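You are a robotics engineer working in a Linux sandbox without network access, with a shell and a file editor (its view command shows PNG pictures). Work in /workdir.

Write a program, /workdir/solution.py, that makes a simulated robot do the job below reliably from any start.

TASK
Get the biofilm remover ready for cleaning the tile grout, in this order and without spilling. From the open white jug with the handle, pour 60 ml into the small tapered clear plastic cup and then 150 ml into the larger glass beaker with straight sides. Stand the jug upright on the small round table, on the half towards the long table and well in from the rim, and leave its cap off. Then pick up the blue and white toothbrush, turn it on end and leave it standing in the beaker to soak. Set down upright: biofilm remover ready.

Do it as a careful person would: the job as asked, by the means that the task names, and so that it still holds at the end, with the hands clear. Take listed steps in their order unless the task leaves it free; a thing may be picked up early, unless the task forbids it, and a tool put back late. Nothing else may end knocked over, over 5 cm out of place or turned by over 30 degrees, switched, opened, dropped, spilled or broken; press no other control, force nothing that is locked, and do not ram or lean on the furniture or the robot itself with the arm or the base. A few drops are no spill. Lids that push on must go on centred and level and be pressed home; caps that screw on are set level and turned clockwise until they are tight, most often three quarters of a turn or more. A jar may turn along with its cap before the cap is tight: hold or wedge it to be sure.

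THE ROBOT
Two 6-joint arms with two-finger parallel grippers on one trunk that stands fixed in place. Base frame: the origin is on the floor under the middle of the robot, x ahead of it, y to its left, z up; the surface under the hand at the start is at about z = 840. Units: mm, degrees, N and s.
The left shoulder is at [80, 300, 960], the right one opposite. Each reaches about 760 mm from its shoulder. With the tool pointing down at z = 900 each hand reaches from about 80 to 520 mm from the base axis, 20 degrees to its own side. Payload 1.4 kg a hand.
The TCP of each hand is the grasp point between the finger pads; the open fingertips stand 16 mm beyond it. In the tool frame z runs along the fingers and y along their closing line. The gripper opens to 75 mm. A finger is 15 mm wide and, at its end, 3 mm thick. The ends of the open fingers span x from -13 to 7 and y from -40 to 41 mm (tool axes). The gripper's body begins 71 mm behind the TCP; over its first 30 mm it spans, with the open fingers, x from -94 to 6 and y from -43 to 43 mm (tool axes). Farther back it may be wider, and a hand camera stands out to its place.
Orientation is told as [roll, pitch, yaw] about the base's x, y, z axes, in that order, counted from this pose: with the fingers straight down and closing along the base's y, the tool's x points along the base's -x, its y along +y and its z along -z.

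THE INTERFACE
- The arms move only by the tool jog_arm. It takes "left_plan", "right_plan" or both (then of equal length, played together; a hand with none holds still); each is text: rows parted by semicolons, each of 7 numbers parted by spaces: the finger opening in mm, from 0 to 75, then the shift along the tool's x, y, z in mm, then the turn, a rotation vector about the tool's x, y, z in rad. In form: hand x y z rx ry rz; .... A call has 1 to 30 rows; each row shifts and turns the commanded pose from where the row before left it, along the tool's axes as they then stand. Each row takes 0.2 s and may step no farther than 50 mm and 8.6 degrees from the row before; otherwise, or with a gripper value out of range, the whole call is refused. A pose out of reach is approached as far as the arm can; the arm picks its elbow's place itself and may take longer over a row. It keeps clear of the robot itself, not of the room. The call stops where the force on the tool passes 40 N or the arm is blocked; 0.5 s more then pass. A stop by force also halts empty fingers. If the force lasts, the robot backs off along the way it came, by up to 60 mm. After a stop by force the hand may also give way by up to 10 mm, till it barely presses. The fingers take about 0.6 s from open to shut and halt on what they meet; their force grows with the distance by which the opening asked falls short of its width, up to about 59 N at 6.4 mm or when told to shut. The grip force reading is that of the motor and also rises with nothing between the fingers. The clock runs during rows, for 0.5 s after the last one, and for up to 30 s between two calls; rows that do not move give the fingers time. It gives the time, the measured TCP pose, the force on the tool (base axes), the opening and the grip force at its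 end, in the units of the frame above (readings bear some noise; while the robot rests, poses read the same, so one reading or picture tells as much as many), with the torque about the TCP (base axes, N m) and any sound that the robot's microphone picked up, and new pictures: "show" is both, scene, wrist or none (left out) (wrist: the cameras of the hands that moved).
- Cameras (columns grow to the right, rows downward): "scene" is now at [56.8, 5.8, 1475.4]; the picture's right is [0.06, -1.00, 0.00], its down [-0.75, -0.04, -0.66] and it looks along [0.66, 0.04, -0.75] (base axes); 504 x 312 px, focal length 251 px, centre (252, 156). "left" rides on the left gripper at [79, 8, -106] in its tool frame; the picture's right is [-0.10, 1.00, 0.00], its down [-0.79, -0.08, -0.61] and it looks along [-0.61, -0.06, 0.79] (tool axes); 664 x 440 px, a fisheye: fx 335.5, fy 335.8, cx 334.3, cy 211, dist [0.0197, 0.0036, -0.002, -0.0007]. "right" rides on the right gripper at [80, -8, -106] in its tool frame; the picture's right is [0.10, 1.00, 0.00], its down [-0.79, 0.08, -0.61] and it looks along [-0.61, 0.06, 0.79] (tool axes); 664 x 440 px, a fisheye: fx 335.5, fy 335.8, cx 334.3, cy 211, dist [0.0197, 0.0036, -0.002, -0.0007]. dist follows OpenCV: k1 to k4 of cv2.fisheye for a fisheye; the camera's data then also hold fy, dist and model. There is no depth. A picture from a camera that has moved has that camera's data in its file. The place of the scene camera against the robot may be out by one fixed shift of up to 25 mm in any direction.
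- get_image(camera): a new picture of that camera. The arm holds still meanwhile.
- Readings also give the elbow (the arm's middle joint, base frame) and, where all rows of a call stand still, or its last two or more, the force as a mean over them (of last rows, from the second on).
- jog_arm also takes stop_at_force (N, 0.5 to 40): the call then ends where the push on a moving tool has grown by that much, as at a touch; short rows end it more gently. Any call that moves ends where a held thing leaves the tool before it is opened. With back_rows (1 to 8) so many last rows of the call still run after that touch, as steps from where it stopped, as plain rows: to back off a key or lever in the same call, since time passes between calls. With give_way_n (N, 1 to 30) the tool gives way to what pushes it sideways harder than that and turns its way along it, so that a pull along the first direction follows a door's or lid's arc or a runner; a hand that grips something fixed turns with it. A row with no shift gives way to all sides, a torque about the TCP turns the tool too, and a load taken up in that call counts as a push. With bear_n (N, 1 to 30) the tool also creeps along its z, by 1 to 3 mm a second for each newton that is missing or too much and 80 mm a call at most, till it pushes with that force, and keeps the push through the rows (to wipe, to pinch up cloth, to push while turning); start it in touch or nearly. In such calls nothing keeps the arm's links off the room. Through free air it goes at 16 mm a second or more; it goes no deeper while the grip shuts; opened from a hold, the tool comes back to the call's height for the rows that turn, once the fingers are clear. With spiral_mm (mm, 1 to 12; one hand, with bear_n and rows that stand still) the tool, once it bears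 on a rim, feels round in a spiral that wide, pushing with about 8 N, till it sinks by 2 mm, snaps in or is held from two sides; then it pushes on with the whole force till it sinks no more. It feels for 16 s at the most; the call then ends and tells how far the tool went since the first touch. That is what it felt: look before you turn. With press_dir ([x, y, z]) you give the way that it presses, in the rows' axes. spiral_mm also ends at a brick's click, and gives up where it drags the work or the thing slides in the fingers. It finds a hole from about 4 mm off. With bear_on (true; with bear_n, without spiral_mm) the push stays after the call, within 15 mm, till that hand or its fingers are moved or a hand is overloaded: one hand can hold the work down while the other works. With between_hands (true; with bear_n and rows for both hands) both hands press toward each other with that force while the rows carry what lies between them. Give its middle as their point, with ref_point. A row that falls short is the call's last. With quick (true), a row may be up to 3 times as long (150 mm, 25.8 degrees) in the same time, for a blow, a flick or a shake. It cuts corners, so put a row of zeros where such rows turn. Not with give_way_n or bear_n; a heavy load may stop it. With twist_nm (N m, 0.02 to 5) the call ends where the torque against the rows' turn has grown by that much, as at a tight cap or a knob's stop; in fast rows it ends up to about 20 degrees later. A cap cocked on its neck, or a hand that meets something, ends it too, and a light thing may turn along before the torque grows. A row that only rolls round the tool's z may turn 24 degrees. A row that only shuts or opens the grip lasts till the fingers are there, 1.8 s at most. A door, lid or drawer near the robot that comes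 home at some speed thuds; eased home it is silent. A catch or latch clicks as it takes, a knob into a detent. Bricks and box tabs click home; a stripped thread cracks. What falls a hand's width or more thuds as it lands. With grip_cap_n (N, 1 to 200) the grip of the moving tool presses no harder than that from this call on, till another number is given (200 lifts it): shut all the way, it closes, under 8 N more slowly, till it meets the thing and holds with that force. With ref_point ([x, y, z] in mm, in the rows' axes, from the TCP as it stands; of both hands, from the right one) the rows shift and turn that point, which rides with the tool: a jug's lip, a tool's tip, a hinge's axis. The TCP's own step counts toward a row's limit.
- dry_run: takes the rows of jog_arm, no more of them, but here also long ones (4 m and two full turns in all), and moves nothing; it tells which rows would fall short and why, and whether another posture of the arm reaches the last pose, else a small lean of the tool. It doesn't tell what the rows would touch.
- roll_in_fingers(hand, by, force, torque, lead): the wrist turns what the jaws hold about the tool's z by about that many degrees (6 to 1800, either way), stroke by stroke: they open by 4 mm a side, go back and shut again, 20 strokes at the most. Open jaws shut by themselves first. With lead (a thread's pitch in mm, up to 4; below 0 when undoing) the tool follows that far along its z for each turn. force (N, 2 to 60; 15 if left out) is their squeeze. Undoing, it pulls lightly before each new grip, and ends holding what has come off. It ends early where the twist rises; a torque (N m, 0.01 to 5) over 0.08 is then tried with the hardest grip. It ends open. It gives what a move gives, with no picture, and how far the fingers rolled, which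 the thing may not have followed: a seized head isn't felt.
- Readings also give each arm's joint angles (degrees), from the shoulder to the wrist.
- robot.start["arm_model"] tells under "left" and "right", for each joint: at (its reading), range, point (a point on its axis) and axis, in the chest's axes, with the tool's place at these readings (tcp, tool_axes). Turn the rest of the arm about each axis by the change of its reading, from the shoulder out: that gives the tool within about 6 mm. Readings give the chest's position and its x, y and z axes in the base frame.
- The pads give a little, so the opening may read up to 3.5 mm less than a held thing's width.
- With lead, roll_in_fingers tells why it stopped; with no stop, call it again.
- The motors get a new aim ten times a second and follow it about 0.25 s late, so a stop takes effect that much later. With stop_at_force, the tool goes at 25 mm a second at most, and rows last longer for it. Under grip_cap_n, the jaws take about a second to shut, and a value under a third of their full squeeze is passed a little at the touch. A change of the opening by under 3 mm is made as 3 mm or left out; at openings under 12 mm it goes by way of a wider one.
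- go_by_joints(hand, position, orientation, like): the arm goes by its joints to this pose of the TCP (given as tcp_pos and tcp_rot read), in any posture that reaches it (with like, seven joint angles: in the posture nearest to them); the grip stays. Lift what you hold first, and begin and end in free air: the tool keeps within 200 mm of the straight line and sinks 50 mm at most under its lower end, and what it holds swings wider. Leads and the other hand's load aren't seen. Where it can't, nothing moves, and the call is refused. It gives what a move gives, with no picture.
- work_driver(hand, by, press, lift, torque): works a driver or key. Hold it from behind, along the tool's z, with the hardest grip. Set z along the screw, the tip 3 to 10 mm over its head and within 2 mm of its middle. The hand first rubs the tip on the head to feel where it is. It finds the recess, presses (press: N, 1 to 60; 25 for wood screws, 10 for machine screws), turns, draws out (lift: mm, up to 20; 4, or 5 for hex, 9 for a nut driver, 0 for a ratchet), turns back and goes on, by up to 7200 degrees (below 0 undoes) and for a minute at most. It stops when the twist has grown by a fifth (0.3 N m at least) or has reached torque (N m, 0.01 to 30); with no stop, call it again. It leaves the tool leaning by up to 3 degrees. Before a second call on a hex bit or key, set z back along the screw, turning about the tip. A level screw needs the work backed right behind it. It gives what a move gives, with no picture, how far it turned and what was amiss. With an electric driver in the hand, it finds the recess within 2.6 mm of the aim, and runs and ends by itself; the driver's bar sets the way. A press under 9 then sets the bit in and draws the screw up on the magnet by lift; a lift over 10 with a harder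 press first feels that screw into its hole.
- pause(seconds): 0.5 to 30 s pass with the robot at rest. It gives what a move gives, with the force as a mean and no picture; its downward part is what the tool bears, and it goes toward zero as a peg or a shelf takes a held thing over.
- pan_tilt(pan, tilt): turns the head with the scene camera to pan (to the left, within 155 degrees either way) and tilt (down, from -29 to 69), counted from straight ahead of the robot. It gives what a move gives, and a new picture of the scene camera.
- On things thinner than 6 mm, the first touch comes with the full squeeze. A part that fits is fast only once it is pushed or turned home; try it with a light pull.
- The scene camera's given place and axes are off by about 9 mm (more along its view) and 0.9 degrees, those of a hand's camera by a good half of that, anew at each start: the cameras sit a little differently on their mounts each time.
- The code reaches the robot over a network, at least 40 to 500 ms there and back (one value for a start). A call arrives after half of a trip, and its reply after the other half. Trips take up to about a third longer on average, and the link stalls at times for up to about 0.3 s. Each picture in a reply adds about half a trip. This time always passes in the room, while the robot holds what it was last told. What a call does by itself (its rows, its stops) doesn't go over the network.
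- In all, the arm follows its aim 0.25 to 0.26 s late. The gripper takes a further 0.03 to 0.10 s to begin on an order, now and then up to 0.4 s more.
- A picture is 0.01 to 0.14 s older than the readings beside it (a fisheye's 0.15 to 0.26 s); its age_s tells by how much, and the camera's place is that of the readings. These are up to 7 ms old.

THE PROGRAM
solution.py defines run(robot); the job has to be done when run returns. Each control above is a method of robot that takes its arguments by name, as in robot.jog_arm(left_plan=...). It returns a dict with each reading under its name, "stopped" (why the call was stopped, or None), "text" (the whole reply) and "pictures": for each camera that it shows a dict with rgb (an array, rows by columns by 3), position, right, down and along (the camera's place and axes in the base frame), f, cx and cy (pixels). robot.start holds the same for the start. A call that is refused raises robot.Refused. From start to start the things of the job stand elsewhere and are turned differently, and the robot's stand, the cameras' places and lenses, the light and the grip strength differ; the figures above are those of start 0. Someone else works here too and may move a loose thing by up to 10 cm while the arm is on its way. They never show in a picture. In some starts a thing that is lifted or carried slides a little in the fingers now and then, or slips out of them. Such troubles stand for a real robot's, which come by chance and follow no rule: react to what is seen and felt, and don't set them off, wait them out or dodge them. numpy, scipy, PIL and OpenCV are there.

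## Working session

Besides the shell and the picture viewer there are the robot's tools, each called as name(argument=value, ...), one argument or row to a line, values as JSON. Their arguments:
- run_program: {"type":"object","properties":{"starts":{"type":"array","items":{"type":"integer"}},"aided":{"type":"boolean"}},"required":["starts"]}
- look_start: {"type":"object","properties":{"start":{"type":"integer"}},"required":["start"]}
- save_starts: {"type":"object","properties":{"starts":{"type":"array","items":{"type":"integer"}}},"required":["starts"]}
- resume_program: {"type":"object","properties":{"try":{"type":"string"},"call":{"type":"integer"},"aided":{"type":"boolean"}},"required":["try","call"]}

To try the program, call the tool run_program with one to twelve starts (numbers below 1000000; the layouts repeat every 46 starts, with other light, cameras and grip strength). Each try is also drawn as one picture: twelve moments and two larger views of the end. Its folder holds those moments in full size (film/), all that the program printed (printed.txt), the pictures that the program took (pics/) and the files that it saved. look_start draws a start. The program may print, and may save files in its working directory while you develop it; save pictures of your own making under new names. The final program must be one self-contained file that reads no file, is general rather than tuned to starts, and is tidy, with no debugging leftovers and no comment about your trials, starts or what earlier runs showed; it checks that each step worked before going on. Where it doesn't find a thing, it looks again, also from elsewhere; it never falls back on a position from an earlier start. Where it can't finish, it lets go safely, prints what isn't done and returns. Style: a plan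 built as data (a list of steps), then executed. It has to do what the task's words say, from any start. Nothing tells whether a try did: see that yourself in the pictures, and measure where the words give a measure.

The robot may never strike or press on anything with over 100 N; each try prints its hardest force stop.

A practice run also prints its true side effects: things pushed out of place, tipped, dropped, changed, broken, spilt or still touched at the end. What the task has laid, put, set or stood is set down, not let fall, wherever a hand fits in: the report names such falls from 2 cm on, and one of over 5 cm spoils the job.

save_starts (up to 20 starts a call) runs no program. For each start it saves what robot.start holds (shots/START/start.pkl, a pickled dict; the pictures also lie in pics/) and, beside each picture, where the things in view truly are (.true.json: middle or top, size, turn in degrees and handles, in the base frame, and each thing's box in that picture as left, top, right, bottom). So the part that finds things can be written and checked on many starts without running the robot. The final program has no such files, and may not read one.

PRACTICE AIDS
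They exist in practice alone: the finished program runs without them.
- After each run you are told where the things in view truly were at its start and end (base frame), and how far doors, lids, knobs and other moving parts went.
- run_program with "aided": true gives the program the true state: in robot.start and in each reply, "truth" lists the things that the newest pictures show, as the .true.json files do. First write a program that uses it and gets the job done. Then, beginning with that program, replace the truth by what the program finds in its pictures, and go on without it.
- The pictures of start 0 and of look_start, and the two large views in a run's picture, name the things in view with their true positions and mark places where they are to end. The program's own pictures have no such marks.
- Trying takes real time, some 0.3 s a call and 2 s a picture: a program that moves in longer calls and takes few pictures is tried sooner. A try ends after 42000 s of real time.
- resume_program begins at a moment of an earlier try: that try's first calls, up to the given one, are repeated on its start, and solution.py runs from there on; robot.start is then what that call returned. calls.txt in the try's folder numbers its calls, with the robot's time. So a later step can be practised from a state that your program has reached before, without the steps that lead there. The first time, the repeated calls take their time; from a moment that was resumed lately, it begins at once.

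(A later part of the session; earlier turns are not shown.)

```bash
cd /workdir; cat src/g_job.py
```

```text
# ---------------------------------------------------------------- the job

ENOUGH = 0.89  # A vessel that holds less than this share of its amount is topped up.


class Dose:
    """A pour that is timed by the gauge, and once it has been measured, by what that tells of the stream.

    Pictures tell no time, so the robot's clock is reckoned on between moves.
    """
    ALLOWANCE = 1.03  # The stream weakens before the jug is tipped back, so the aim is a little high.

    def __init__(self, job, pour, gauge, amount):
        self.job, self.pour, self.gauge, self.amount, self.before = job, pour, gauge, amount, job.poured[pour.name]
        self.goal, self.trip, self.epoch = self.ALLOWANCE * amount, 0.0, 0.0
        job.right.wait(0.5)
        self.set_clock()
        gauge.zero([job.left.picture(0.0) for _ in range(3)], self.before, 1.25 * amount + 20)
        job.right.wait(0.5)
        self.trip = max(0.04, (job.right.time - 0.5 - self.now()) / 5.5)
        self.set_clock()
        self.flow = Flow(pour.onset + job.late - self.before / pour.ml_a_degree, pour.ml_a_degree, self.before,
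                         self.now(), job.stance(pour.side).tilt)

    def set_clock(self):
        self.epoch = self.job.right.time + self.trip / 2 - time.process_time()

    def now(self):
        return self.epoch + time.process_time()

    def sleep(self, seconds):
        time.sleep(max(seconds, 0.0))
        self.epoch += max(seconds, 0.0)

    def onset(self):
        return self.flow.likely(self.flow.onset) + self.before / self.pour.ml_a_degree

    def tip(self, tilt):
        """Tips the jug. A lip that stays high tells that the hand rests on something, so the pour goes on higher up."""
        goal = self.pour.at(tilt)
        self.job.bring(goal)
        self.set_clock()
        stance = self.job.stance(self.pour.side)
        self.flow.tipped(self.job.right.time, stance.tilt)
        if stance.lip[2] > goal.lip[2] + 14:
            self.pour.lip = self.pour.lip + 10 * UP

    def read(self, after):
        self.sleep(after)
        if self.gauge:
            asked, view = self.now(), self.job.left.picture(0.0)
            self.epoch += 1.5 * self.trip
            self.flow.weigh(asked + self.trip / 2 - view.age, self.gauge.volumes, self.gauge.read(view))
        else:
            self.sleep(self.trip)
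        self.job.poured[self.pour.name] = self.flow.likely(self.flow.volumes(self.now()))

    def settle(self, volume):
        """Goes by a measured volume from now on; without the gauge the aim is a little low."""
        self.flow.settle(self.job.right.time, volume)
        self.job.poured[self.pour.name], self.gauge = volume, None
        self.goal = self.amount - 0.1 * (self.amount - volume)

    def run(self):
        """Tips the jug until it runs well, watches the level rise and tips it back in time."""
        flow, trip, amount, looks = self.flow, self.trip, self.goal, 2
        for _ in range(50):
            poured, stream = flow.forecast(self.now() + trip / 2 + 0.35)
            short, wait = amount - poured, max(0.0, 0.3 - 1.5 * trip if looks else 0.45 - trip)
            if short < max(stream * (wait + 1.5 * trip + 0.2), 0.02 * amount):
                self.sleep(min(short / max(stream, 1.0), 2.0))
                break
            wanted = np.clip(short / (1.6 + 2 * trip), 6.0, 6.0 + amount / 7.5)
            tilt = min(flow.tilt_for(wanted, self.now() + 1.0), flow.tilt + 4, self.pour.onset + 16)
            if looks > (stream > 5) and tilt > flow.tilt + 0.9 and short > stream * (1.6 + 3 * trip):
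                self.tip(tilt)
                looks = 0
            else:
                self.read(wait)
                looks += 1
        self.tip(flow.tilt - 10)
        for after in (0.8, 0.3, 0.3):
            self.read(after)


class Job:
    """The steps of the job, and what is known of the table and the things on it."""

    def __init__(self, robot):
        self.robot = robot
        self.left, self.right = Arm(robot, 'left'), Arm(robot, 'right')
        self.table, self.places = None, {}
        self.load, self.last_seen, self.side, self.brush_grip = None, None, 90.0, None
        self.poured, self.late = {'cup': 0.0, 'beaker': 0.0}, 0.0

    # ------------------------------------------------------------ moving about and looking

    def posts(self, *without):
        posts = [post for name, pose in self.places.items() if name not in without for post in posts_of(name, pose)]
        if self.table is not None:
            posts += [(*place(self.table, [LONG_TABLE_EDGE + 230, y, 0])[:2], 160, 175) for y in range(500, 1200, 100)]
        return posts

    def right_cloud(self, pose):
        """Points on the right arm and on what it holds, with its tool at a pose."""
        clouds = [arm_cloud('right', pose)]
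        if self.load:
            clouds.append(place(compose(pose, invert(self.load.grip)), JUG_CLOUD))
        if self.brush_grip is not None:
            clouds.append(place(compose(pose, invert(self.brush_grip)), BRUSH_CLOUD))
        return np.vstack(clouds)

    def in_the_way(self, arm):
        return self.left.cloud() if arm is self.right else self.right_cloud(self.right.pose)

    def travel(self, arm, goal):
        goal = within_reach(arm.hand, arm.as_read(goal), 4.0)
        for _ in range(3):
            if not arm.steer(plan_travel(arm, goal, self.posts(), self.in_the_way(arm))):
                raise Trouble('the %s arm met something on its way' % arm.hand)
            if all(gap(arm.read, goal) < [40, 10]):
                return
            arm.jump(within_reach(arm.hand, arm.read, 10.0))
        raise Trouble('the %s arm does not get where it should' % arm.hand)

    def look(self, arm):
        """A view from a hand, set right by the planks and the known things, whose places it brings up to date."""
        arm.correct(blend(arm.pose, shifted(arm.read, arm.offset * [1, 1, 0]), 0.5))
        view = arm.picture()
        flat, value = register(view, self.table, self.places)
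        arm.learn(view)
        if flat and value > 0.6:
            for name in [name for name in self.places if name != 'pail' and in_sight(view, name, self.places) > 0.6]:
                pose, value = nudge(view, THINGS[name], self.places[name], 6.0)
                if value > THINGS[name].sure and np.linalg.norm(pose[0] - self.places[name][0]) < 18:
                    self.places[name] = blend(self.places[name], pose, 0.6)
        if arm is self.right:
            self.shift_map(-arm.offset * [1, 1, 0], view)
        return view

    def shift_map(self, by, view):
        """Keeps the places in the terms of the right arm, which does the work."""
        self.table, view.pose = shifted(self.table, by), shifted(view.pose, by)
        self.places = {name: shifted(pose, by) for name, pose in self.places.items()}
        for arm in (self.left, self.right):
            arm.offset = arm.offset + by

    def look_at(self, arm, target, azimuth, distance, slope):
        arm.opening = WIDE_OPEN
        self.travel(arm, plan_look(arm, target, azimuth, distance, slope, self.posts(), self.in_the_way(arm)))
        return self.look(arm)

    def find(self, name, views, radius=None):
        """Searches pictures for a thing, all over the small table or so far round its last place."""
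        thing, old = THINGS[name], self.places.get(name)
        spots = place(self.table, block(*[(-half, half) for half in OVAL + 20], (0, 0), thing.step)[::2])
        taken = [(x, y, 0.85 * r + 0.7 * thing.posts[0][1], 1) for x, y, r, high in self.posts(name) if high > 30]
        spots = spots[(inside(self.table, spots) > -20) & ~within(spots + UP / 2, taken)]
        headings = [0] if thing.round else np.arange(0, 360, 12)
        if radius:
            spots = np.vstack([spots[np.linalg.norm(spots - old[0], axis=1) < radius], old[0]])
            headings = [0] if thing.round else heading_of(old) + np.arange(-48, 49, 12)
        pose = search(views, thing, spots, headings, thing.step)[0]
        value = max(likeness(view, thing, pose[0][None], pose[1][None], 1.0, True)[0] for view in views)
        if radius:
            near, near_value = nudge(views[-1], thing, old, 5.0)
            if near_value > max(thing.sure, value * (0.8 if isinstance(thing, Vessel) else 1.0)):
                pose, value = near, near_value
        if value > thing.sure:
            self.places[name] = pose
        return value > thing.sure

    def see(self, name, azimuth, distance, slope):
        """Finds a thing again with the right hand's camera; from other sides, then from afar, if need be."""
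        target = self.places[name][0] + THINGS[name].posts[0][2] / 2.5 * UP
        for aside, farther, radius in ((0, 0, 125), (-30, 70, 160), (25, 70, None)):
            if self.find(name, [self.look_at(self.right, target, azimuth + aside, distance + farther, slope)], radius):
                return
        self.survey()

    def survey(self):
        """Finds the small table and the things on it. A vessel found before keeps its place unless it is seen to be gone."""
        for arm in (self.left, self.right):
            arm.opening = WIDE_OPEN
            if self.table is None:
                arm.follow([shifted(arm.pose, [-50, 0, 130])])
            self.travel(arm, PARK[arm.hand])
        for pan, tilt in ((-12, 42), (-24, 47), (2, 36)):
            scene = View(self.robot.pan_tilt(pan=pan, tilt=tilt)['pictures']['scene'])
            table, value = find_table(scene)
            if value > 0.7:
                break
        else:
            raise Trouble('the small table was not found')
        self.places = {name: compose(compose(table, invert(self.table)), self.places[name])
                       for name in ('cup', 'beaker') if name in self.places}
        self.table, kept, views = table, list(self.places), []
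        for name in ('pail', 'jug', 'brush', 'cap'):
            self.find(name, [scene])
        for arm, x, y, azimuth in SURVEY:
            arm = getattr(self, arm)
            views.append(self.look_at(arm, place(self.table, [x, y, 40]), azimuth, 370, 36))
            if len(views) > 1:
                self.travel(arm, PARK[arm.hand])
                scene.pose = match_level(scene, self.places)[0]
                for name in kept:
                    able = [view for view in views if name in self.places and in_sight(view, name, self.places) > 0.6]
                    if able and all(self.misses(view, name, 0.13) for view in able):
                        del self.places[name]
                missing = [name for name in THINGS if name not in self.places and not self.find(name, views + [scene])]
                if set(missing) <= {'cap'}:
                    return
        raise Trouble('the %s was not found' % missing[0])

    def close_look(self, point):
        """Sets the right arm's pose right against a point of the jug before it; False if the jug is not there."""
        arm, known = self.right, self.places['jug']
        seen, value = locate([arm.picture()], THINGS['jug'], known, np.array(point), 12.0, (2.0, 2.0, 1.5))
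        miss = place(seen, point) - place(known, point)
        if value < 0.4 or np.linalg.norm(miss) > 45 or abs(miss @ arm.pose[1][:, 1]) > 24:
            return False
        arm.correct(compose(compose(known, invert(seen)), arm.pose))
        return True

    # ------------------------------------------------------------ the jug

    def choose_grips(self):
        """The grips on the jug from which both vessels are poured into well, and all of them; the best first."""
        costs = []
        for grip in BODY_GRIPS:
            plans = [plan_pours(Site(self.places, self.right, grip), name, self.places[name][0]) for name in ('cup', 'beaker')]
            costs.append(sum(weight * (plan[0][0] if plan else 1000) for weight, plan in zip((1, 0.5), plans))
                         - 1.2 * grip[0][0] + 0.3 * grip[0][2])
        ranked = [BODY_GRIPS[k] for k in np.argsort(costs)]
        return ranked[:sum(cost < min(costs) + 8 for cost in costs)], ranked

    def see_jug(self):
        jug = self.places['jug']
        self.see('jug', radial(jug[0]) + np.clip(wrap(heading_of(jug) - radial(jug[0])), -30, 30), 310, 29)

    def twist_jug(self, grip, way):
        """Takes the standing jug by its neck and turns it on the table."""
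        arm, pose = self.right, compose(self.places['jug'], grip)
        arm.opening = NECK_OPENING
        self.travel(arm, backed(pose, 50))
        arm.settle(backed(pose, 50))
        if not self.close_look(NECK):
            return
        arm.shift([pose])
        arm.settle(pose)
        arm.grip(0, grip_cap_n=200)
        if 25 < arm.width < 42:
            held = compose(invert(self.places['jug']), arm.pose)
            arm.follow([shifted(compose(jug, held), -3 * UP) for jug in way[1:]], 12)
            self.places['jug'] = flat_on_table(compose(arm.pose, invert(held)))
            arm.follow([arm.pose])
        arm.grip(NECK_OPENING + 6)
        arm.follow([backed(arm.pose, 50)], 15)

    def grasp_jug(self, grip):
        arm, (far, near, goal) = self.right, approach(self.places['jug'], grip)
        self.travel(arm, far)
        for pose in (far, near):
            arm.shift([pose])
            arm.settle(pose)
            if not self.close_look([-63.5, 0, 115]):
                return False
        arm.settle(near, 1.5)
        arm.shift([goal])
        arm.grip(0, grip_cap_n=200)
        self.load = Load(arm, grip)
        if not (56 < arm.width < 66 and self.see_load() and self.load.grip[0][0] > grip[0][0] - 9):
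            self.leave_jug()
        return self.load is not None

    def see_load(self, view=None):
        """Looks how the jug sits in the hand; False if it cannot be told or has slid too far."""
        load, view, jug = self.load, view or self.right.picture(0.2, fingers=False), THINGS['jug']
        seen, value = locate([view], jug, load.pose, load.grip[0], (7, 3, 8), (1.5, 4, 0.5))
        if value < 0.85 * load.clear:
            wider = locate([view], jug, load.pose, load.grip[0], (14, 4, 20), (2, 10, 0.5))
            seen, value = max((seen, value), wider, key=lambda one: one[1])
        if value < 0.45:
            return False
        load.grip, load.clear = compose(invert(seen), self.right.pose), value
        return load.grip[0][0] > -36 and load.grip[0][2] < 152

    def leave_jug(self):
        arm = self.right
        arm.grip(WIDE_OPEN)
        back = -unit(arm.pose[1][:, 2] * [1, 1, 0])
        start, self.load = shifted(arm.pose, arm.command[0] - arm.read[0]), None
        arm.follow([shifted(start, 80 * back + 4 * UP), shifted(start, 105 * back + 30 * UP)], 15)

    def take_jug(self):
        if self.load:
            return
        grips = None
        for _ in range(9):
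            self.see_jug()
            good, ranked = grips = grips or self.choose_grips()
            jug, posts = self.places['jug'], self.posts('jug')
            handy = [grip for grip in good if can_take(jug, grip, posts)]
< truncated lines 306-427 >
...ght, THINGS[pour.name], self.places[pour.name], []
        jug, lip, middle = self.load.pose, lip_on_jug(pour.side), 0.7 * vessel.height * UP
        for spread, lean, along in ((doubt, 2.0, 10.0), (2 * doubt, 3.5, 30.0)):
            seen, value = locate([watch], THINGS['jug'], jug, lip, spread, lean)
            if value > 0.38:
                sightings.append((place(seen, lip) - place(jug, lip), place(jug, lip) - watch.pose[0], 2.0, along))
                break
        rot = blend(jug, seen, 0.6 * (value > 0.38))[1]
        own.cover('right', arm.width)
        own.blind(own.project(place(jug, JUG_BODY)))
        seen, value = locate([own], vessel, known, middle, doubt, 1.0)
        if value > 0.25 and Glimpse(own, vessel, seen).share > 0.3:
            sightings.append((place(known, middle) - place(seen, middle), place(known, middle) - own.pose[0], 3.5, 20.0))
        arm.correct(compose((place(jug, lip) + fuse(sightings, doubt) - rot @ lip, rot), self.load.grip))
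        return bool(sightings)

    def measure(self, pour, amount):
        """What a vessel holds as the right hand's camera sees it past the jug, or None. A shortfall has to be seen twice."""
        name, volumes = pour.name, []
        for stance in pour.peeks():
            self.bring(stance)
            own, grip = self.right.picture(fingers=False), self.load.grip
            self.see_load(own)
            if gap(grip, self.load.grip)[0] < 5:
                self.load.grip = grip
            own.cover('right', self.right.width)
            own.blind(own.project(place(self.load.pose, JUG_BODY)))
            volume = sound(own, THINGS[name], self.places[name], amount + 50)
            volumes += [volume] if volume else []
            if len(volumes) > 1 or max(volumes, default=0) > ENOUGH * amount:
                return max(volumes)
        return None

    def dose(self, pour, gauge, amount):
        """Pours into a vessel, measures what it holds, and tops up if that is short."""
        dose = Dose(self, pour, gauge, amount)
        for again in range(3):
            if again:
                self.bring(pour.poised())
                dose.tip(dose.flow.tilt)
            dose.run()
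            if volume := self.measure(pour, amount):
                dose.settle(volume)
            if self.poured[pour.name] > ENOUGH * amount:
                break
        self.late = 0.7 * (dose.onset() - pour.onset)

    def pour(self, name, amount):
        for _ in range(3):
            if self.poured[name] > 0.85 * amount:
                return
            self.take_jug()
            pour, way, gauge = self.prepare(name)
            self.side = pour.side
            if self.aim_lip(pour, gauge, way):
                self.dose(pour, gauge, amount)
            self.carry([pour.poised()], False)
            self.straighten(pour.poised())
        if self.poured[name] < 0.85 * amount:
            raise Trouble('too little has run into the ' + name)

    def stand_jug(self):
        barred = []
        for _ in range(5):
            self.take_jug()
            self.travel(self.left, PARK['left'])
            site = self.site()
            spots = zip(range(12), plan_stand(site.grip, self.posts(), self.table, self.places['brush'], barred))
            plans = ((jug, site.carry(self.stance(90), upright(jug, 90))) for _, jug in spots)
            jug, way = next((plan for plan in plans if plan[1]), (None, None))
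            if jug is None:
                raise Trouble('there is no place to stand the jug')
            self.carry(way, False)
            if not self.lower_jug(jug) and len(barred) < 2:
                barred.append(jug[0])
                continue
            self.release_jug(jug)
            self.see_jug()
            foot = self.places['jug'][0]
            if place(invert(self.table), foot)[0] > -45 and inside(self.table, foot) > 75:
                return
        raise Trouble('the jug does not stand where it should')

    def lower_jug(self, jug):
        """Lowers the jug onto the table; False if it comes to rest on something else."""
        for high in (30, 12, -8):
            self.last_seen = self.load.pose
            self.load.move(shifted(jug, high * UP))
        return self.load.pose[0][2] < TABLE + 35

    def release_jug(self, jug):
        """Lets the table take the jug's weight, and lets go."""
        for high, borne in ((-3, 0.5), (0, 0.0)):
            self.load.move(shifted(jug, high * UP), borne)
        self.right.jump(self.right.read)
        self.places['jug'] = flat_on_table(self.load.pose)
        self.leave_jug()

    # ------------------------------------------------------------ the toothbrush

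    def held_brush(self):
        return compose(self.right.pose, invert(self.brush_grip))

    def aim_at_brush(self, point, most):
        """Sets the toothbrush's place right by a look from just above a point of it; False if that is off by too much.

        The camera looks along the toothbrush, so the picture tells little about how far away it is.
        """
        known, view = place(self.places['brush'], point), self.right.picture()
        if not self.find('brush', [view], 40):
            return False
        seen = self.places['brush']
        miss = fuse([(place(seen, point) - known, known - view.pose[0], 2.0, 22.0)], 12.0)
        self.places['brush'] = on_table(known + miss - seen[1] @ point), seen[1]
        return np.linalg.norm(miss) < most

    def grasp_brush(self, grip, most):
        arm = self.right
        arm.opening = BRUSH_OPENING
        above = shifted(compose(self.places['brush'], grip), 45 * UP)
        self.travel(arm, above)
        arm.settle(above)
        if not self.aim_at_brush(grip[0] * [1, 0, 0], most):
            return False
        pose = compose(self.places['brush'], grip)
        arm.shift([shifted(pose, 12 * UP)])
        arm.settle(shifted(pose, 12 * UP))
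        arm.shift([shifted(pose, -14 * UP)], 6)
        arm.grip(0, grip_cap_n=25)
        held = compose(invert(self.places['brush']), arm.pose)
        self.brush_grip = (np.array([held[0][0], grip[0][1], grip[0][2]]), grip[1])
        away = 12 * unit((pose[0] - self.places['beaker'][0]) * [1, 1, 0])
        arm.follow([shifted(pose, 10 * UP + away / 2), shifted(pose, BRUSH_HOVER * UP + away)], 12)
        if 7 < arm.width < 22:
            del self.places['brush']
            return True
        self.brush_grip = None
        arm.grip(BRUSH_OPENING)
        return False

    def carry_brush(self, goal):
        """Takes the toothbrush along a clear way; where there is none, the left hand makes room."""
        def plan():
            return plan_brush_way(self.right.pose, goal, self.brush_grip, self.posts(), self.left.cloud(), self.table)

        way = plan()
        if way is None:
            self.travel(self.left, PARK['left'])
            way = plan()
        if way is None or not self.right.follow(way):
            raise Trouble('the toothbrush has no clear way')

    def lay_brush(self):
        """Lays the toothbrush where it can be taken with an upending grip."""
        spot = plan_relay(self.held_brush(), self.brush_grip, self.posts(), self.table)
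        self.carry_brush(shifted(compose(spot, self.brush_grip), BRUSH_HOVER * UP))
        self.lower_brush()

    def lower_brush(self):
        """Sets the toothbrush down under where it is."""
        arm, brush = self.right, self.held_brush()
        pose = shifted(arm.pose, (TABLE + 5 - place(brush, BRUSH_CLOUD)[:, 2].min()) * UP)
        arm.follow([shifted(pose, -8 * UP)], 8)
        self.places['brush'], self.brush_grip = flat_on_table(brush), None
        arm.grip(BRUSH_OPENING)
        arm.follow([shifted(pose, 50 * UP)], 12)

    def take_brush(self):
        if self.brush_grip is not None:
            return
        for most in range(24, 60, 6):
            self.see('brush', radial(self.places['brush'][0]), 260, 48)
            brush, posts = self.places['brush'], self.posts('brush')
            if (grip := first_grip(brush, UPENDING_GRIPS, posts, 8)) is not None:
                if self.grasp_brush(grip, most):
                    return
            elif (grip := first_grip(brush, MOVING_GRIPS, posts, 10)) is not None:
                if self.grasp_brush(grip, most):
                    self.lay_brush()
            elif first_grip(brush, UPENDING_GRIPS + MOVING_GRIPS, self.posts('brush', 'jug'), 10) is not None:
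                self.stand_jug()
            else:
                raise Trouble('the toothbrush is out of reach')
        raise Trouble('the toothbrush could not be picked up')

    def sight_brush(self, views):
        """Corrects the right arm's pose by where pictures from two sides show the held toothbrush."""
        if not 7 < self.right.width < 22:
            raise Dropped()
        brush = self.held_brush()
        seen, value = locate(views, HeldBrush(), brush, np.zeros(3), 13.0, 3.0)
        if value > HeldBrush.sure:
            self.right.correct(compose(seen, self.brush_grip))

    def poise_brush(self):
        """Holds the toothbrush head down over the beaker; returns the azimuth along which the hand points."""
        for _ in range(3):
            beaker = self.places['beaker'][0]
            azimuth = plan_dip(beaker, self.brush_grip, self.posts())
            pose = compose(dipped(beaker, azimuth, 128), self.brush_grip)
            busy = [shifted(pose, -low * UP - back * towards(azimuth)) for low in (0, 125) for back in (0, 95)]
            sides = azimuth + 143, azimuth + 78
            self.watch('beaker', busy, sides[0], 300)
            if np.linalg.norm(self.places['beaker'][0] - beaker) < 15:
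                self.carry_brush(shifted(pose, 12 * UP))
                self.right.follow([pose], 15)
                self.right.settle(pose)
                views = [self.watch('beaker', busy, side, 300) for side in sides]
            if np.linalg.norm(self.places['beaker'][0] - beaker) < 15:
                self.sight_brush(views)
                return azimuth
        raise Trouble('the beaker does not stay in its place')

    def brush_stands(self):
        """Whether one hand's camera or the other's sees the toothbrush's blue grip over the beaker."""
        poses = [head_down(self.places['beaker'][0] - out * towards(azimuth) + 3 * UP, azimuth, lean)
                 for azimuth in range(0, 360, 3) for out, lean in ((28, 32), (28, 28), (14, 25), (0, 18))]
        grips = np.array([place(pose, along_brush(-66, -20, 4)) for pose in poses])
        for arm in (self.left, self.right):
            view = arm.picture()
            blue = blur(view.field('blue'), 1.5)
            aside = 14 * unit(np.cross(grips[:, -1] - grips[:, 0], grips[:, 0] - view.pose[0]))[:, None]
            along, *sides = (lookup(blue, view.project(grips + side * aside)).mean(1) for side in (0, -1, 1))
            if np.max(along - np.maximum(*sides)) > 0.15:
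                return True
        return False

    def soak_brush(self):
        self.take_brush()
        arm, grip, azimuth = self.right, self.brush_grip, self.poise_brush()
        high, low, lowest, leaning = (compose(dipped(self.places['beaker'][0], azimuth, *dip), grip)
                                      for dip in ((114, 0), (50, 0), (12, 2), (1, 8)))
        for pose in (high, low):
            arm.shift([pose])
            arm.settle(pose)
        arm.shift([lowest, leaning], 8)
        self.brush_grip = None
        arm.grip(BRUSH_OPENING + 12)
        arm.shift([shifted(leaning, up * UP - back * towards(azimuth)) for back, up in ((10, 14), (95, 20))])
        if not self.brush_stands():
            raise Trouble('the toothbrush does not stand in the beaker')

    # ------------------------------------------------------------ the end, and setbacks

    def park(self):
        for arm in (self.right, self.left):
            self.travel(arm, PARK[arm.hand])

    def let_go(self):
        """Takes the hand away from what has slipped out of it."""
        arm = self.right
        arm.wait(1.0)
        arm.command = arm.read
        if self.load:
            self.places['jug'] = (on_table(place(self.last_seen, JUG_MASS_CENTRE)), rz(heading_of(self.last_seen)))
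            arm.grip(WIDE_OPEN)
            arm.follow([shifted(arm.pose, 20 * UP - 100 * unit(arm.pose[1][:, 2] * [1, 1, 0]))], 15)
        self.load, self.brush_grip = None, None

    def put_down(self):
        """Sets down whatever the right hand holds: in a free place, or else where it is."""
        try:
            if self.load:
                if self.stance(self.side).tilt > 15:
                    self.straighten(self.stance(self.side))
                self.stand_jug()
            elif self.brush_grip is not None:
                self.lay_brush()
        except Dropped:
            self.let_go()
        except Trouble:
            if self.load:
                jug = beside(self.stance(self.side)).pose()
                self.lower_jug(jug)
                self.release_jug(jug)
            elif self.brush_grip is not None:
                self.lower_brush()

    def attempt(self, step, arguments):
        """Does a step; after a slip or other trouble it frees the hand, looks over the table and tries again."""
        troubles = 0
        for retry in range(6):
            try:
                if retry:
                    self.survey()
                return step(self, *arguments)
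            except Dropped:
                self.let_go()
            except Trouble:
                troubles += 1
                self.put_down()
                if troubles > 2:
                    raise
        raise Trouble('things keep slipping from the hand')


# Views of the small table: the hand, the point of the table that it looks at and the azimuth it looks along.
SURVEY = [('left', 60, 110, -60), ('left', 60, 110, -25), ('right', 0, 0, 25), ('left', 0, 0, -45), ('right', 0, 0, 55)]

PLAN = [
    ('look over the table', Job.survey, ()),
    ('pick up the jug', Job.take_jug, ()),
    ('pour 60 ml into the cup', Job.pour, ('cup', 60.0)),
    ('pour 150 ml into the beaker', Job.pour, ('beaker', 150.0)),
    ('stand the jug on the small table', Job.stand_jug, ()),
    ('pick up the toothbrush', Job.take_brush, ()),
    ('stand the toothbrush in the beaker', Job.soak_brush, ()),
    ('take the hands clear', Job.park, ()),
]


def run(robot):
    job = Job(robot)
    for index, (words, step, arguments) in enumerate(PLAN):
        try:
            job.attempt(step, arguments)
        except (Trouble, Dropped, robot.Refused) as trouble:
            print('Stopped: %s. Not done: %s.' % (trouble, '; '.join(words for words, _, _ in PLAN[index:])))
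            with contextlib.suppress(Trouble, Dropped, robot.Refused):
                job.put_down()
                job.park()
            return
    print('Biofilm remover ready: about %(cup).0f ml in the cup, %(beaker).0f ml in the beaker.' % job.poured)
```

```bash
cd /workdir; grep -n "def watching" -A75 src/e_plan.py; sed -n 304,430p src/g_job.py
```

```text
300:def watching(eye, azimuth, dip, rolled):
301-    """Poses of the left hand with its camera on a spot, looking down along an azimuth; rolled over, it reaches farther."""
302-    if rolled:
303-        rots = [aim(azimuth + lead, 0) @ rz(90) for lead in (16, 23)]
304-    else:
305-        rots = [aim(azimuth + askew, dip) for askew in (0, -7, 7)]
306-    return [(eye - rot @ CAMERA_ON_TOOL['left'], rot) for rot in rots]
307-
308-
309-def plan_watch(arm, vessel, busy, ordered, posts, side, nearest):
310-    """Pose and opening with which the left hand sees into a vessel (x, y, radius), past other things and against the table.
311-
312-    The hand and its line of sight keep clear of the busy points; it lies near a side (an azimuth) if one is given.
313-    In the motors' terms it also keeps clear of the points that the other arm is ordered to, or those orders are refused.
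314-    """
315-    tree, orders, foot = cKDTree(busy), cKDTree(ordered), on_table(vessel)
316-    others = np.array([post for post in posts if np.hypot(post[0] - vessel[0], post[1] - vessel[1]) > 1])
317-    options = []
318-    for azimuth in range(70 if side is None else 80, 205, 5):
319-        astray = 0.0 if side is None else max(0.0, abs(azimuth - side) - 12)
320-        marks = foot + block((-0.7 * vessel[2],) * 2, (-16, 16), (18, 48))[::2] @ rz(azimuth).T
321-        for height in (110, 135, 160, 188, 212):
322-            for distance in range(nearest, 480, 12):
323-                eye = foot + distance * towards(azimuth) + height * UP
324-                dip = math.degrees(math.atan2(height, distance - vessel[2])) + 7
325-                for rolled in [False] + [True] * (side is None and azimuth < 125):
326-                    poses = watching(eye, azimuth + 180, dip, rolled)
327-                    pose = next((pose for pose in poses if ease('left', arm.as_read(pose)) > 12), None)
328-                    if pose is not None:
329-                        rays = eye + (marks - eye)[:, None] * np.linspace(0.1, 1.5, 30)[:, None]
330-                        hidden = tree.query(rays[:, :16].reshape(-1, 3), distance_upper_bound=16)[0].min() < 15
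331-                        before = within(rays[:, :19], others + [0, 0, 7, 7]).any(1).mean()
332-                        behind = within(rays[:, 19:], others).any(1).mean()
333-                        cost = (math.hypot(distance, height) + 4 * max(0, 42 - dip) + 8 * max(0, dip - 47) + 8 * astray
334-                                + 300 * hidden + (130 if side else 600) * before + 200 * behind)
335-                        options.append((cost + rolled * (50 + abs(azimuth - 82) / 2), pose, rolled))
336-    for _, pose, rolled in sorted(options, key=lambda one: one[0]):
337-        cloud = arm_cloud('left', pose)
338-        if (room(cloud, posts) > 25 + 7 * rolled and tree.query(cloud, distance_upper_bound=45)[0].min() > 40
339-                and orders.query(arm_cloud('left', arm.as_read(pose)), distance_upper_bound=45)[0].min() > 24):
340-            return pose, NARROW_OPENING if rolled else WIDE_OPEN
341-    raise Trouble('the left hand has no place to watch from')
342-
343-
344-# ---------------------------------------------------------------- planning: the toothbrush
345-
346-def brush_grip(along, azimuth, dip, lean=0.0):
347-    """The tool in the toothbrush's frame, on the blue grip, with the fingertips just on the table."""
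348-    rot = rx(lean) @ aim(azimuth, dip)
349-    tips = np.array([[7.0, 0.0, 16.0], [-13.0, 0.0, 16.0]]) @ rot.T
350-    return np.array([along, 0.0, 0.0]) - tips[np.argmin(tips[:, 2])], rot
351-
352-
353-# With the first grips the hand can stand the brush head down; with the others it can only move it on the table.
354-UPENDING_GRIPS = [brush_grip(-42, 180, dip, lean) for lean in (0, 7, -7, 13, -13) for dip in (98, 91)]
355-MOVING_GRIPS = [brush_grip(along, azimuth, dip) for alongs in ((-28, -10), (-55,)) for dip in (62, 55, 48, 41, 34)
356-                for along in alongs for azimuth in (180, 0)]
357-BRUSH_HOVER = 38.0
358-
359-
360-def elbow_room(pose, posts):
361-    """The right arm's distance from the tall things."""
362-    return room(arm_cloud('right', pose), [post for post in posts if post[3] > 150])
363-
364-
365-def first_grip(brush, grips, posts, spare):
366-    """The first of the grips with which the right hand can come down on the toothbrush and lift it, with most room."""
367-    able = []
368-    for grip in grips:
369-        pose = compose(brush, grip)
370-        if (ease('right', pose) > spare and ease('right', shifted(pose, 45 * UP)) > spare / 2
371-                and room(place(pose, hand_cloud(BRUSH_OPENING)), posts) > 8):
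372-            able.append((min(25.0, elbow_room(pose, posts)), grip))
373-    return max(able, key=lambda one: one[0])[1] if able else None
374-
375-
            jug, posts = self.places['jug'], self.posts('jug')
            handy = [grip for grip in good if can_take(jug, grip, posts)]
            stroke = None if handy else plan_twist(jug, good[0], posts, self.table)
            handy += [grip for grip in ranked if can_take(jug, grip, posts, 3.0)]
            if stroke:
                self.twist_jug(*stroke)
            elif not handy:
                raise Trouble('the jug is out of reach')
            elif self.grasp_jug(handy[0]):
                self.carry([upright(shifted(self.places.pop('jug'), 38 * UP), 90)])
                return
        raise Trouble('the jug could not be picked up')

    def carry(self, way, wary=True):
        for stance in way:
            self.bring(stance)
            if not self.see_load() and wary:
                raise Trouble('the jug does not sit well in the hand')

    def bring(self, stance):
        self.last_seen = self.load.pose
        if not self.load.move(stance.pose()):
            raise Trouble('the jug met something on its way')

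    def site(self):
        return Site(self.places, self.right, self.load.grip)

    def stance(self, side):
        """The held jug's stance, taken as tipping to a side."""
        lip, rot = place(self.load.pose, lip_on_jug(side)), self.load.pose[1]
        axis = rot @ towards(side + 90)
        return Stance(lip, wrap(bearing(axis) - 90 - side), side, math.degrees(math.acos(min(1.0, rot[2, 2]))))

    def straighten(self, stance):
        """Draws the tilted jug back from a vessel and brings it upright."""
        site, ahead, goals = self.site(), radial(stance.lip), [beside(stance)]
        for back in (130, 180, 80, 230):
            for swing in (0, -12, 12):
                lip = ARM_BASE['right'] + rz(swing) @ (stance.lip - back * towards(ahead) - ARM_BASE['right'])
                goals.append(Stance(lip, 0.5 * (stance.heading + ahead), stance.side, 0.0))
        for goal in goals:
            way = site.carry(stance, goal)
            if way:
                return self.carry(way, False)
        raise Trouble('there is no way back from the pour')

    def way_to(self, site, stance):
        """Stances that take the jug to a tilted one, upright for as long as there is room."""
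        start = self.stance(stance.side)
        legs = [site.carry(start, beside(stance)), site.carry(beside(stance), stance)]
        if all(legs):
            return legs[0][:-1] + [max(legs[0][-1], legs[1][0], key=lambda s: s.lip[2])] + legs[1][1:]
        return site.carry(start, stance)

    def misses(self, view, name, least):
        """Whether a picture that should show a vessel in its place does not."""
        glimpse = Glimpse(view, THINGS[name], self.places[name])
        return (glimpse.share > 0.4 and in_sight(view, name, self.places) > 0.6
                and nudge(view, glimpse, self.places[name], 5.0)[1] < least)

    def find_vessels(self, names):
        """Looks from higher up, and from two sides, for vessels that have left their places; gives those it finds."""
        target = self.places[names[0]][0] + 30 * UP
        views = [self.look_at(self.left, target, azimuth, 340, 38) for azimuth in (-25, -55)]
        return [name for name in names if self.find(name, views, 125) or self.find(name, views)]

    def watch(self, name, poses, side=None, nearest=200):
        """A view into a vessel from the left hand, which is set right by it and leaves the right one room for its poses."""
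        arm, vessel, other = self.left, THINGS[name], 'cup' if name == 'beaker' else 'beaker'
        busy = np.vstack([self.right_cloud(pose) for pose in poses + [self.right.pose]])
        ordered = np.vstack([arm_cloud('right', (self.load.order if self.load else self.right.as_read)(pose)) for pose in poses])
        for least, other_least in ((0.25, 0.13 if self.load else -1.0), (0.22, -1.0), (0.18, -1.0), (0.18, -1.0)):
            post = posts_of(name, self.places[name])[0]
            pose, arm.opening = plan_watch(arm, post, busy, ordered, self.posts(), side, nearest)
            self.travel(arm, pose)
            arm.wait(0.6)
            view = self.look(arm)
            known = self.places[name]
            missed = [one for one, bar in ((name, least), (other, other_least)) if self.misses(view, one, bar)]
            if missed:
                if name not in self.find_vessels(missed) and name in missed:
                    raise Trouble('the %s was not found again' % name)
            elif Glimpse(view, vessel, known).share > 0.9 and lookup(view.open, view.project(known[0])) > 0.5:
                seen = locate([view], vessel, known, vessel.height / 2 * UP, 3.0, 0.5)[0]
                view.pose = compose(compose(known, invert(seen)), view.pose)
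                arm.correct(compose(view.pose, invert(arm.mount)))
                return view
        raise Trouble('the left hand does not get to see into the ' + name)

    def prepare(self, name):
        """Plans a pour and the way to it, and sets the left hand to watch it."""
        for _ in range(3):
            site, known = self.site(), dict(self.places)
            plans = ((pour, self.way_to(site, pour.poised())) for _, pour in plan_pours(site, name, known[name][0])[:20])
            pour, way = next((plan for plan in plans if plan[1]), (None, None))
            if pour is None:
                raise Trouble('there is no way to pour into the ' + name)
            view = self.watch(name, [compose(stance.pose(), site.grip) for stance in pour.stances() + pour.peeks() + way])
            if max(np.linalg.norm(self.places[one][0] - known[one][0]) for one in ('cup', 'beaker')) < 12:
                site, spot = self.site(), pour.spot + self.places[name][0] - known[name][0]
                return Pour(site, name, spot, pour.heading, pour.side), way, Gauge(view, THINGS[name], self.places[name])
        raise Trouble('the %s does not stay in its place' % name)

    def aim_lip(self, pour, gauge, way):
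        """Brings the jug's lip over a vessel in stages, each set right by sight; False if the vessel has left its place."""
        self.carry(way[:-1])
        last = pour.at(pour.onset + self.late - 10)
        for stance, doubt in ((way[-1], 12.0), (pour.poised(), 6.0), (last, 5.0)):
            for times in (1.0, 1.5):
                self.bring(stance)
                own, watch = self.right.picture(0.2, fingers=False), self.left.picture(0.0)
                if not self.see_load(own):
                    raise Trouble('the jug does not sit well in the hand')
                if gauge.is_gone(watch):
                    return False
                if self.sight_lip(pour, own, watch, times * doubt) or stance is last:
                    break
            else:
                raise Trouble('the jug is not seen over the ' + pour.name)
        return True

    def sight_lip(self, pour, own, watch, doubt):
        """Corrects the jug's pose by where both hands' cameras see it against the vessel; False if neither does."""
        arm, vessel, known, sightings = self.right, THINGS[pour.name], self.places[pour.name], []
        jug, lip, middle = self.load.pose, lip_on_jug(pour.side), 0.7 * vessel.height * UP
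        for spread, lean, along in ((doubt, 2.0, 10.0), (2 * doubt, 3.5, 30.0)):
            seen, value = locate([watch], THINGS['jug'], jug, lip, spread, lean)
```

```bash
cd /workdir; cat src/d_x_gauge.py; cat dev/mock2.py
```

```text
# ---------------------------------------------------------------- watching a vessel fill

LEAST_SHOWN = np.array([0.12, 0.35, 0.1])  # Of the surface's far edge, the foot's near edge and the rim.


class Gauge:
    """Watches a vessel from a resting camera. Against the red table, liquid looks greyer than the empty vessel.

    The far wall loses a share of its redness, and a little besides, where it is seen through the liquid's surface;
    likewise where it is seen through the liquid's side. DOUBT is for these four and for a change all over.
    """
    DOUBT, PATCHES = np.array([0.1, 0.01, 0.22, 0.03, 0.015]), 40

    def __init__(self, view, vessel, pose):
        self.vessel, self.pose, self.eye = vessel, pose, place(invert(pose), view.pose[0])
        near = np.array([towards(bearing(self.eye) + aside) for aside in np.linspace(-70, 70, 41)])
        high = np.arange(3.0, 25.0)[:, None, None]
        self.foot = place(pose, vessel.inner(high) * near + high * UP)
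        self.floor = place(pose, np.vstack([ring(k / 10 * vessel.inner(0), vessel.floor, count=4 * k) for k in range(1, 9)]))
        self.stood = self.redness(view, self.foot)

    @staticmethod
    def redness(view, points):
        light = np.log(lookup(view.field('smooth'), view.project(points)) + 4)
        return light[..., 0] - light[..., 1:].mean(-1)

    def is_gone(self, view):
        """Whether the bare table shows where the vessel stood."""
        return np.percentile((self.redness(view, self.foot) - self.stood).mean(0), 75) > 0.12

    def zero(self, views, before, most):
        """Takes in pictures of the vessel while it holds `before` ml, to read up to `most` ml afterwards."""
        vessel, self.before = self.vessel, before
        levels = np.arange(vessel.floor, vessel.height, 0.5)
        levels = levels[vessel.volume(levels) < most]
        self.volumes, high = vessel.volume(levels), np.arange(vessel.floor + 3, levels[-1] + 4, 0.75)[:, None, None]
        asides = np.degrees(np.arcsin(np.linspace(-0.85, 0.85, 35)))
        wall = vessel.inner(high) * np.array([towards(bearing(self.eye) + 180 + aside) for aside in asides]) + high * UP
        back = (self.eye - wall) / np.linalg.norm((self.eye - wall)[..., :2], axis=-1, keepdims=True)
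        entry = wall[..., 2] - 2 * np.sum((wall * back)[..., :2], axis=-1) * back[..., 2]
        self.wall = place(self.pose, wall)
        self.empty, self.dry = (np.mean([self.redness(view, part) for view in views], 0) for part in (self.wall, self.floor))
        wet, deep = (np.clip((levels[:, None] - z.ravel()) / 3 + 0.5, 0, 1) for z in (wall[..., 2], entry))
        fresh, red = 1 - wet[np.searchsorted(self.volumes, before)], blur(self.empty, 1.0).ravel()
        terms = [zone * fresh * shade for zone in (wet - deep, deep) for shade in (red, 1.0)] + [np.ones_like(wet)]
        self.terms = np.stack(terms, 1).astype(np.float32)
        self.gram = self.terms @ self.terms.transpose(0, 2, 1) / red.size

    def read(self, view):
        """How well each of the gauge's volumes suits a picture."""
        loss = np.maximum(median_filter(self.empty - self.redness(view, self.wall), (1, 7)), -0.03).ravel()
        floor, scatter = self.redness(view, self.floor).mean(), 0.04 ** 2
        grey = min(floor, 0.04)
        usual = np.array([0.88, -0.88 * grey, 0.6, 0.01 - 0.6 * grey, 0.0])
        for _ in range(2):
            hold = scatter / self.PATCHES / self.DOUBT ** 2
            moments = self.terms @ loss / loss.size + hold * usual
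            shares = np.linalg.solve(self.gram + np.diag(hold), moments[..., None])[..., 0]
            misfit = np.mean(loss ** 2) + hold @ usual ** 2 - np.sum(shares * moments, axis=1)
            scatter = misfit.min() + 0.012 ** 2
        fit = np.exp(-self.PATCHES / 2 * (misfit - misfit.min()) / scatter)
        fit = 0.01 + gaussian_filter1d(fit, 2.0) + 0.5 * gaussian_filter1d(fit, 10.0)
        if self.before:
            return fit
        chance = 0.98 - 0.96 * np.exp(-self.volumes / 1.5)
        wet = self.dry.mean() - floor - np.median(loss[-len(loss) // 5:]) > 0.045
        return fit * (chance if wet else 1 - chance)


def sound(view, vessel, pose, most):
    """The volume in a vessel by one close picture, from the edge round the surface and the grey within it; or None."""
    pose, value = locate([view], vessel, pose, vessel.height / 2 * UP, 6.0, 1.2)
    eye, levels = place(invert(pose), view.pose[0]), np.arange(vessel.floor + 4, vessel.height, 0.25)
    levels = levels[vessel.volume(levels) < most]
    far, near = 180 + np.arange(-66, 67, 4), np.arange(-58, 59, 4)

    def arc(asides, above=0.0):
        ways = np.array([towards(bearing(eye) + aside) for aside in asides])
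        return place(pose, vessel.inner(levels[:, None, None]) * ways + (levels[:, None, None] + above) * UP)

    def shown(points):
        return lookup(view.open, view.project(points)) > 0.9

    def mean(values, points):
        return np.sum(values * shown(points), axis=1) / (shown(points).sum(1) + 3)

    step = np.mean([Gauge.redness(view, arc(far, off)) - Gauge.redness(view, arc(far, -off)) for off in (1.2, 2.4, 3.6)], 0)
    scores = 6 * mean(step, arc(far, 3.6))
    for asides in (far, near):
        scores += mean(edge_along(view, view.project(arc(asides)), view.project(arc(asides + 1)), 1.0), arc(asides))
    best = np.argmax(scores)
    rival = scores[np.abs(levels - levels[best]) > 3.5].max()
    parts = (arc(far)[best], place(pose, facing(vessel.base, eye)[:, :3]), place(pose, vessel.rim[:, :3]))
    if value > 0.3 and scores[best] > max(1.0, 1.5 * rival) and np.all([shown(part).mean() for part in parts] > LEAST_SHOWN):
        return float(vessel.volume(levels[best]))
    return None


class Flow:
    """What has run into a vessel: many guesses at the tilt where the jug begins to pour and at how freely it runs.

    The stream grows about with the square of the liquid that stands above the lip.
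    """
    COUNT = 5000

    def __init__(self, onset, ml_a_degree, poured, when, tilt):
        noise = np.random.default_rng(0).standard_normal((4, self.COUNT))
        self.onset, self.ml_a_degree = onset + 3.0 * noise[0], ml_a_degree * np.exp(0.12 * noise[1])
        self.freeness, self.lag = 0.00114 * np.exp(0.35 * noise[2]), 0.25 * np.exp(0.4 * noise[3])
        self.poured, self.belief = np.full(self.COUNT, poured), np.zeros(self.COUNT)
        self.time, self.tilts = when, [(when, tilt)]

    @property
    def tilt(self):
        return self.tilts[-1][1]

    def tipped(self, when, tilt):
        """Notes a move of the jug by the time at which its call ended."""
        self.tilts += [(when - 0.5, self.tilt), (when - 0.2, tilt)]

    def likely(self, values, share=0.5):
        """The value that a share of the guesses, weighed by the readings, lies below."""
        order = np.argsort(values)
        weights = np.cumsum(np.exp(self.belief[order] - self.belief.max()))
        return float(values[order[np.searchsorted(weights, share * weights[-1])]])

    def stream(self, tilt, poured):
        return self.freeness * np.maximum(self.ml_a_degree * (tilt - self.onset) - poured, 0) ** 2

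    def volumes(self, when):
        poured, span = self.poured, np.maximum(when - self.time, 0) / 16
        for step in range(16):
            tilt = np.interp(self.time + (step + 0.5) * span - self.lag, *zip(*self.tilts))
            stream = self.stream(tilt, poured)
            poured = poured + span * stream / (1 + span * np.sqrt(self.freeness * stream))
        return poured

    def forecast(self, when):
        """The volume and the last stream, were the jug tipped back at a time."""
        poured = self.volumes(when + self.lag)
        return self.likely(poured), self.likely(self.stream(self.tilt, poured))

    def tilt_for(self, stream, when):
        """The tilt that gives about so many ml a second, and by no likely guess much more than twice that."""
        poured = self.volumes(when)
        return min(self.likely(self.onset + (poured + np.sqrt(times * stream / self.freeness)) / self.ml_a_degree, share)
                   for times, share in ((1.0, 0.4), (2.0, 0.06)))

    def weigh(self, when, volumes, fit):
        """Takes in a reading of the gauge; older ones fade."""
        self.poured, self.time = self.volumes(when), when
        self.belief = 0.85 * self.belief + np.log(np.interp(self.poured, volumes, fit))

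    def settle(self, when, volume):
        """Keeps only the guesses that come nearest to a measured volume, and spreads them a little."""
        kept = np.resize(np.argsort(np.abs(self.volumes(when) - volume))[:self.COUNT // 50], self.COUNT)
        self.onset = self.onset[kept] + 0.2 * np.random.default_rng(0).standard_normal(self.COUNT)
        self.ml_a_degree, self.freeness, self.lag = self.ml_a_degree[kept], self.freeness[kept], self.lag[kept]
        self.poured, self.belief, self.time = np.full(self.COUNT, volume), np.zeros(self.COUNT), when
"""kinematic stand-in with things attached to the hand; catches exceptions and endless loops"""
import sys,pickle,json,copy,importlib.util,os,glob
sys.path.insert(0,'/workdir/dev')
exec(open('/workdir/src/a_kin.py').read())
def rpy(r): return rz(r[2])@ry(r[1])@rx(r[0])@FINGERS_DOWN
class Refused(Exception): pass
class Mock:
    Refused=Refused
    def __init__(s,st):
        s.start=pickle.load(open(f'/workdir/shots/{st}/start.pkl','rb')); th={}
        for c in ['scene','left','right']:
            for t in json.load(open(f'/workdir/shots/{st}/pics/000_{c}.true.json'))['things']: th.setdefault(t['name'],t)
        b=th['lab beaker']['centre']; th.setdefault('jug cap',dict(name='jug cap',centre=[b[0]-27,b[1]-329,851],yaw=0,tilt=0))
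        s.start['truth']=list(th.values()); s.d=copy.deepcopy(s.start); s.th={t['name']:t for t in s.d['truth']}; s.held=None; s.path=[]; s.keep=[]; s.table=(on_table(b)+[72,-228,0],rz(45))
        s.cmd={h:(np.array(s.d[h+'_tcp_pos']),rpy(s.d[h+'_tcp_rot'])) for h in('left','right')}; s.open={'left':75,'right':75}
        s.P={n:(np.array(s.th[n]['centre']),rz(s.th[n]['yaw'])) for n in('biofilm remover jug','toothbrush')}
    def out(s,cam=None):
        for h in s.cmd:
            p=s.cmd[h]; w=s.open[h]
            if h=='right':
                if w<5 and not s.held:
                    n=min(s.P,key=lambda n:np.linalg.norm(s.P[n][0]-p[0])-60*(n[0]=='b')*(p[0][2]>900)+200*(n[0]=='b')*(p[0][2]<900)); s.held=(n,compose(invert(p),s.P[n]),14 if n[0]=='t' else 34 if p[0][2]>1000 else 60)
                if w>=5: s.held=None
                if s.held:
                    n,rel,w=s.held
                    if w==60:
                        q0=q=joints(h,p)[0]
                        for _ in range(6): q=q0+9*give(h,q,place(rel,[0,0,-43]))
                        lo,hi=0,1
                        for k in np.linspace(1,0,41):
                            p=chain(h,q0+k*(q-q0))[0]
                            if place(compose(p,rel),[0,0,-98])[2]>839: break
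                    c,R=s.P[n]=compose(p,rel)
                    s.th[n].update(centre=list(c),handles=[list(c+R@[28.5,0,84])],yaw=bearing(R[:,0]),tilt=math.degrees(math.acos(min(1,R[2,2]))))
            s.d[h+'_tcp_pos']=[round(float(x),1) for x in p[0]]; s.d[h+'_tcp_rot']=angles_of(p[1]); s.d[h+'_width']=w; s.d[h+'_finger_force']=59*bool(s.held)
        s.d['time_s']+=1; r=dict(s.d); r['stopped']=None; r['pictures']={}
        if cam:
            pic=dict(s.start['pictures'][cam])
            if cam!='scene':
                t0=(np.array(s.start[cam+'_tcp_pos']),rpy(s.start[cam+'_tcp_rot'])); t=(np.array(s.d[cam+'_tcp_pos']),rpy(s.d[cam+'_tcp_rot']))
                c=compose(t,compose(invert(t0),(np.array(pic['position']),np.array([pic['right'],pic['down'],pic['along']]).T)))
                pic.update(position=c[0],right=c[1][:,0],down=c[1][:,1],along=c[1][:,2],rgb=np.full_like(pic['rgb'],90))
            r['pictures'][cam]=pic
        return r
    def jog_arm(s,left_plan=None,right_plan=None,**k):
        for h,pl in (('left',left_plan),('right',right_plan)):
            if not pl: continue
            rows=pl.split(';'); assert len(rows)<=30
            for row in rows:
                v=np.array(row.split(),float); assert np.linalg.norm(v[1:4])<=50 and np.linalg.norm(v[4:])<=0.1501,row
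                s.cmd[h]=compose(s.cmd[h],(v[1:4],turn(np.degrees(v[4:])))); s.open[h]=v[0]
                if h=='right' and s.held and s.held[0][0]=='t': s.path.append((id(s.held),compose(s.cmd[h],s.held[1])[0])); s.keep.append(s.held)
                if ease(h,s.cmd[h])<-1: print('MOCK out of reach',h,s.cmd[h][0].round(),joints(h,s.cmd[h]))
        return s.out('left' if k.get('show') else None)
    def go_by_joints(s,hand,position,orientation,**k):
        s.cmd[hand]=(np.array(position),rpy(orientation)); return s.out()
    def pause(s,**k): return s.out()
    def get_image(s,camera): return {k:v for k,v in s.out(camera).items() if k in('stopped','truth','pictures')}
    def pan_tilt(s,**k): return s.out('scene')
if __name__=='__main__':
  for st in sys.argv[1:]:
    os.makedirs('/tmp/mock'+st,exist_ok=True); os.chdir('/tmp/mock'+st)
    sp=importlib.util.spec_from_file_location('sol','/workdir/solution.py'); m=importlib.util.module_from_spec(sp); sp.loader.exec_module(m)
    mk=Mock(int(st)); m.run(mk); t=open('log.txt').read(); ids=list(dict.fromkeys(i for i,_ in mk.path)); txt=''
    for i in ids:
        P=np.array([p for j,p in mk.path if j==i]); P=P[np.r_[True,np.linalg.norm(np.diff(P,axis=0),axis=1)>9]]; txt+=' | '+' '.join('%d'%x for x in m.inside(mk.table,P)[::2])+' h%d'%(P[:,2].max()-840)
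    print(st,txt,t[t.index('## EXC'):][-700:] if '## EXC' in t else 'OK '+t.split('\n')[-3][:4])
```

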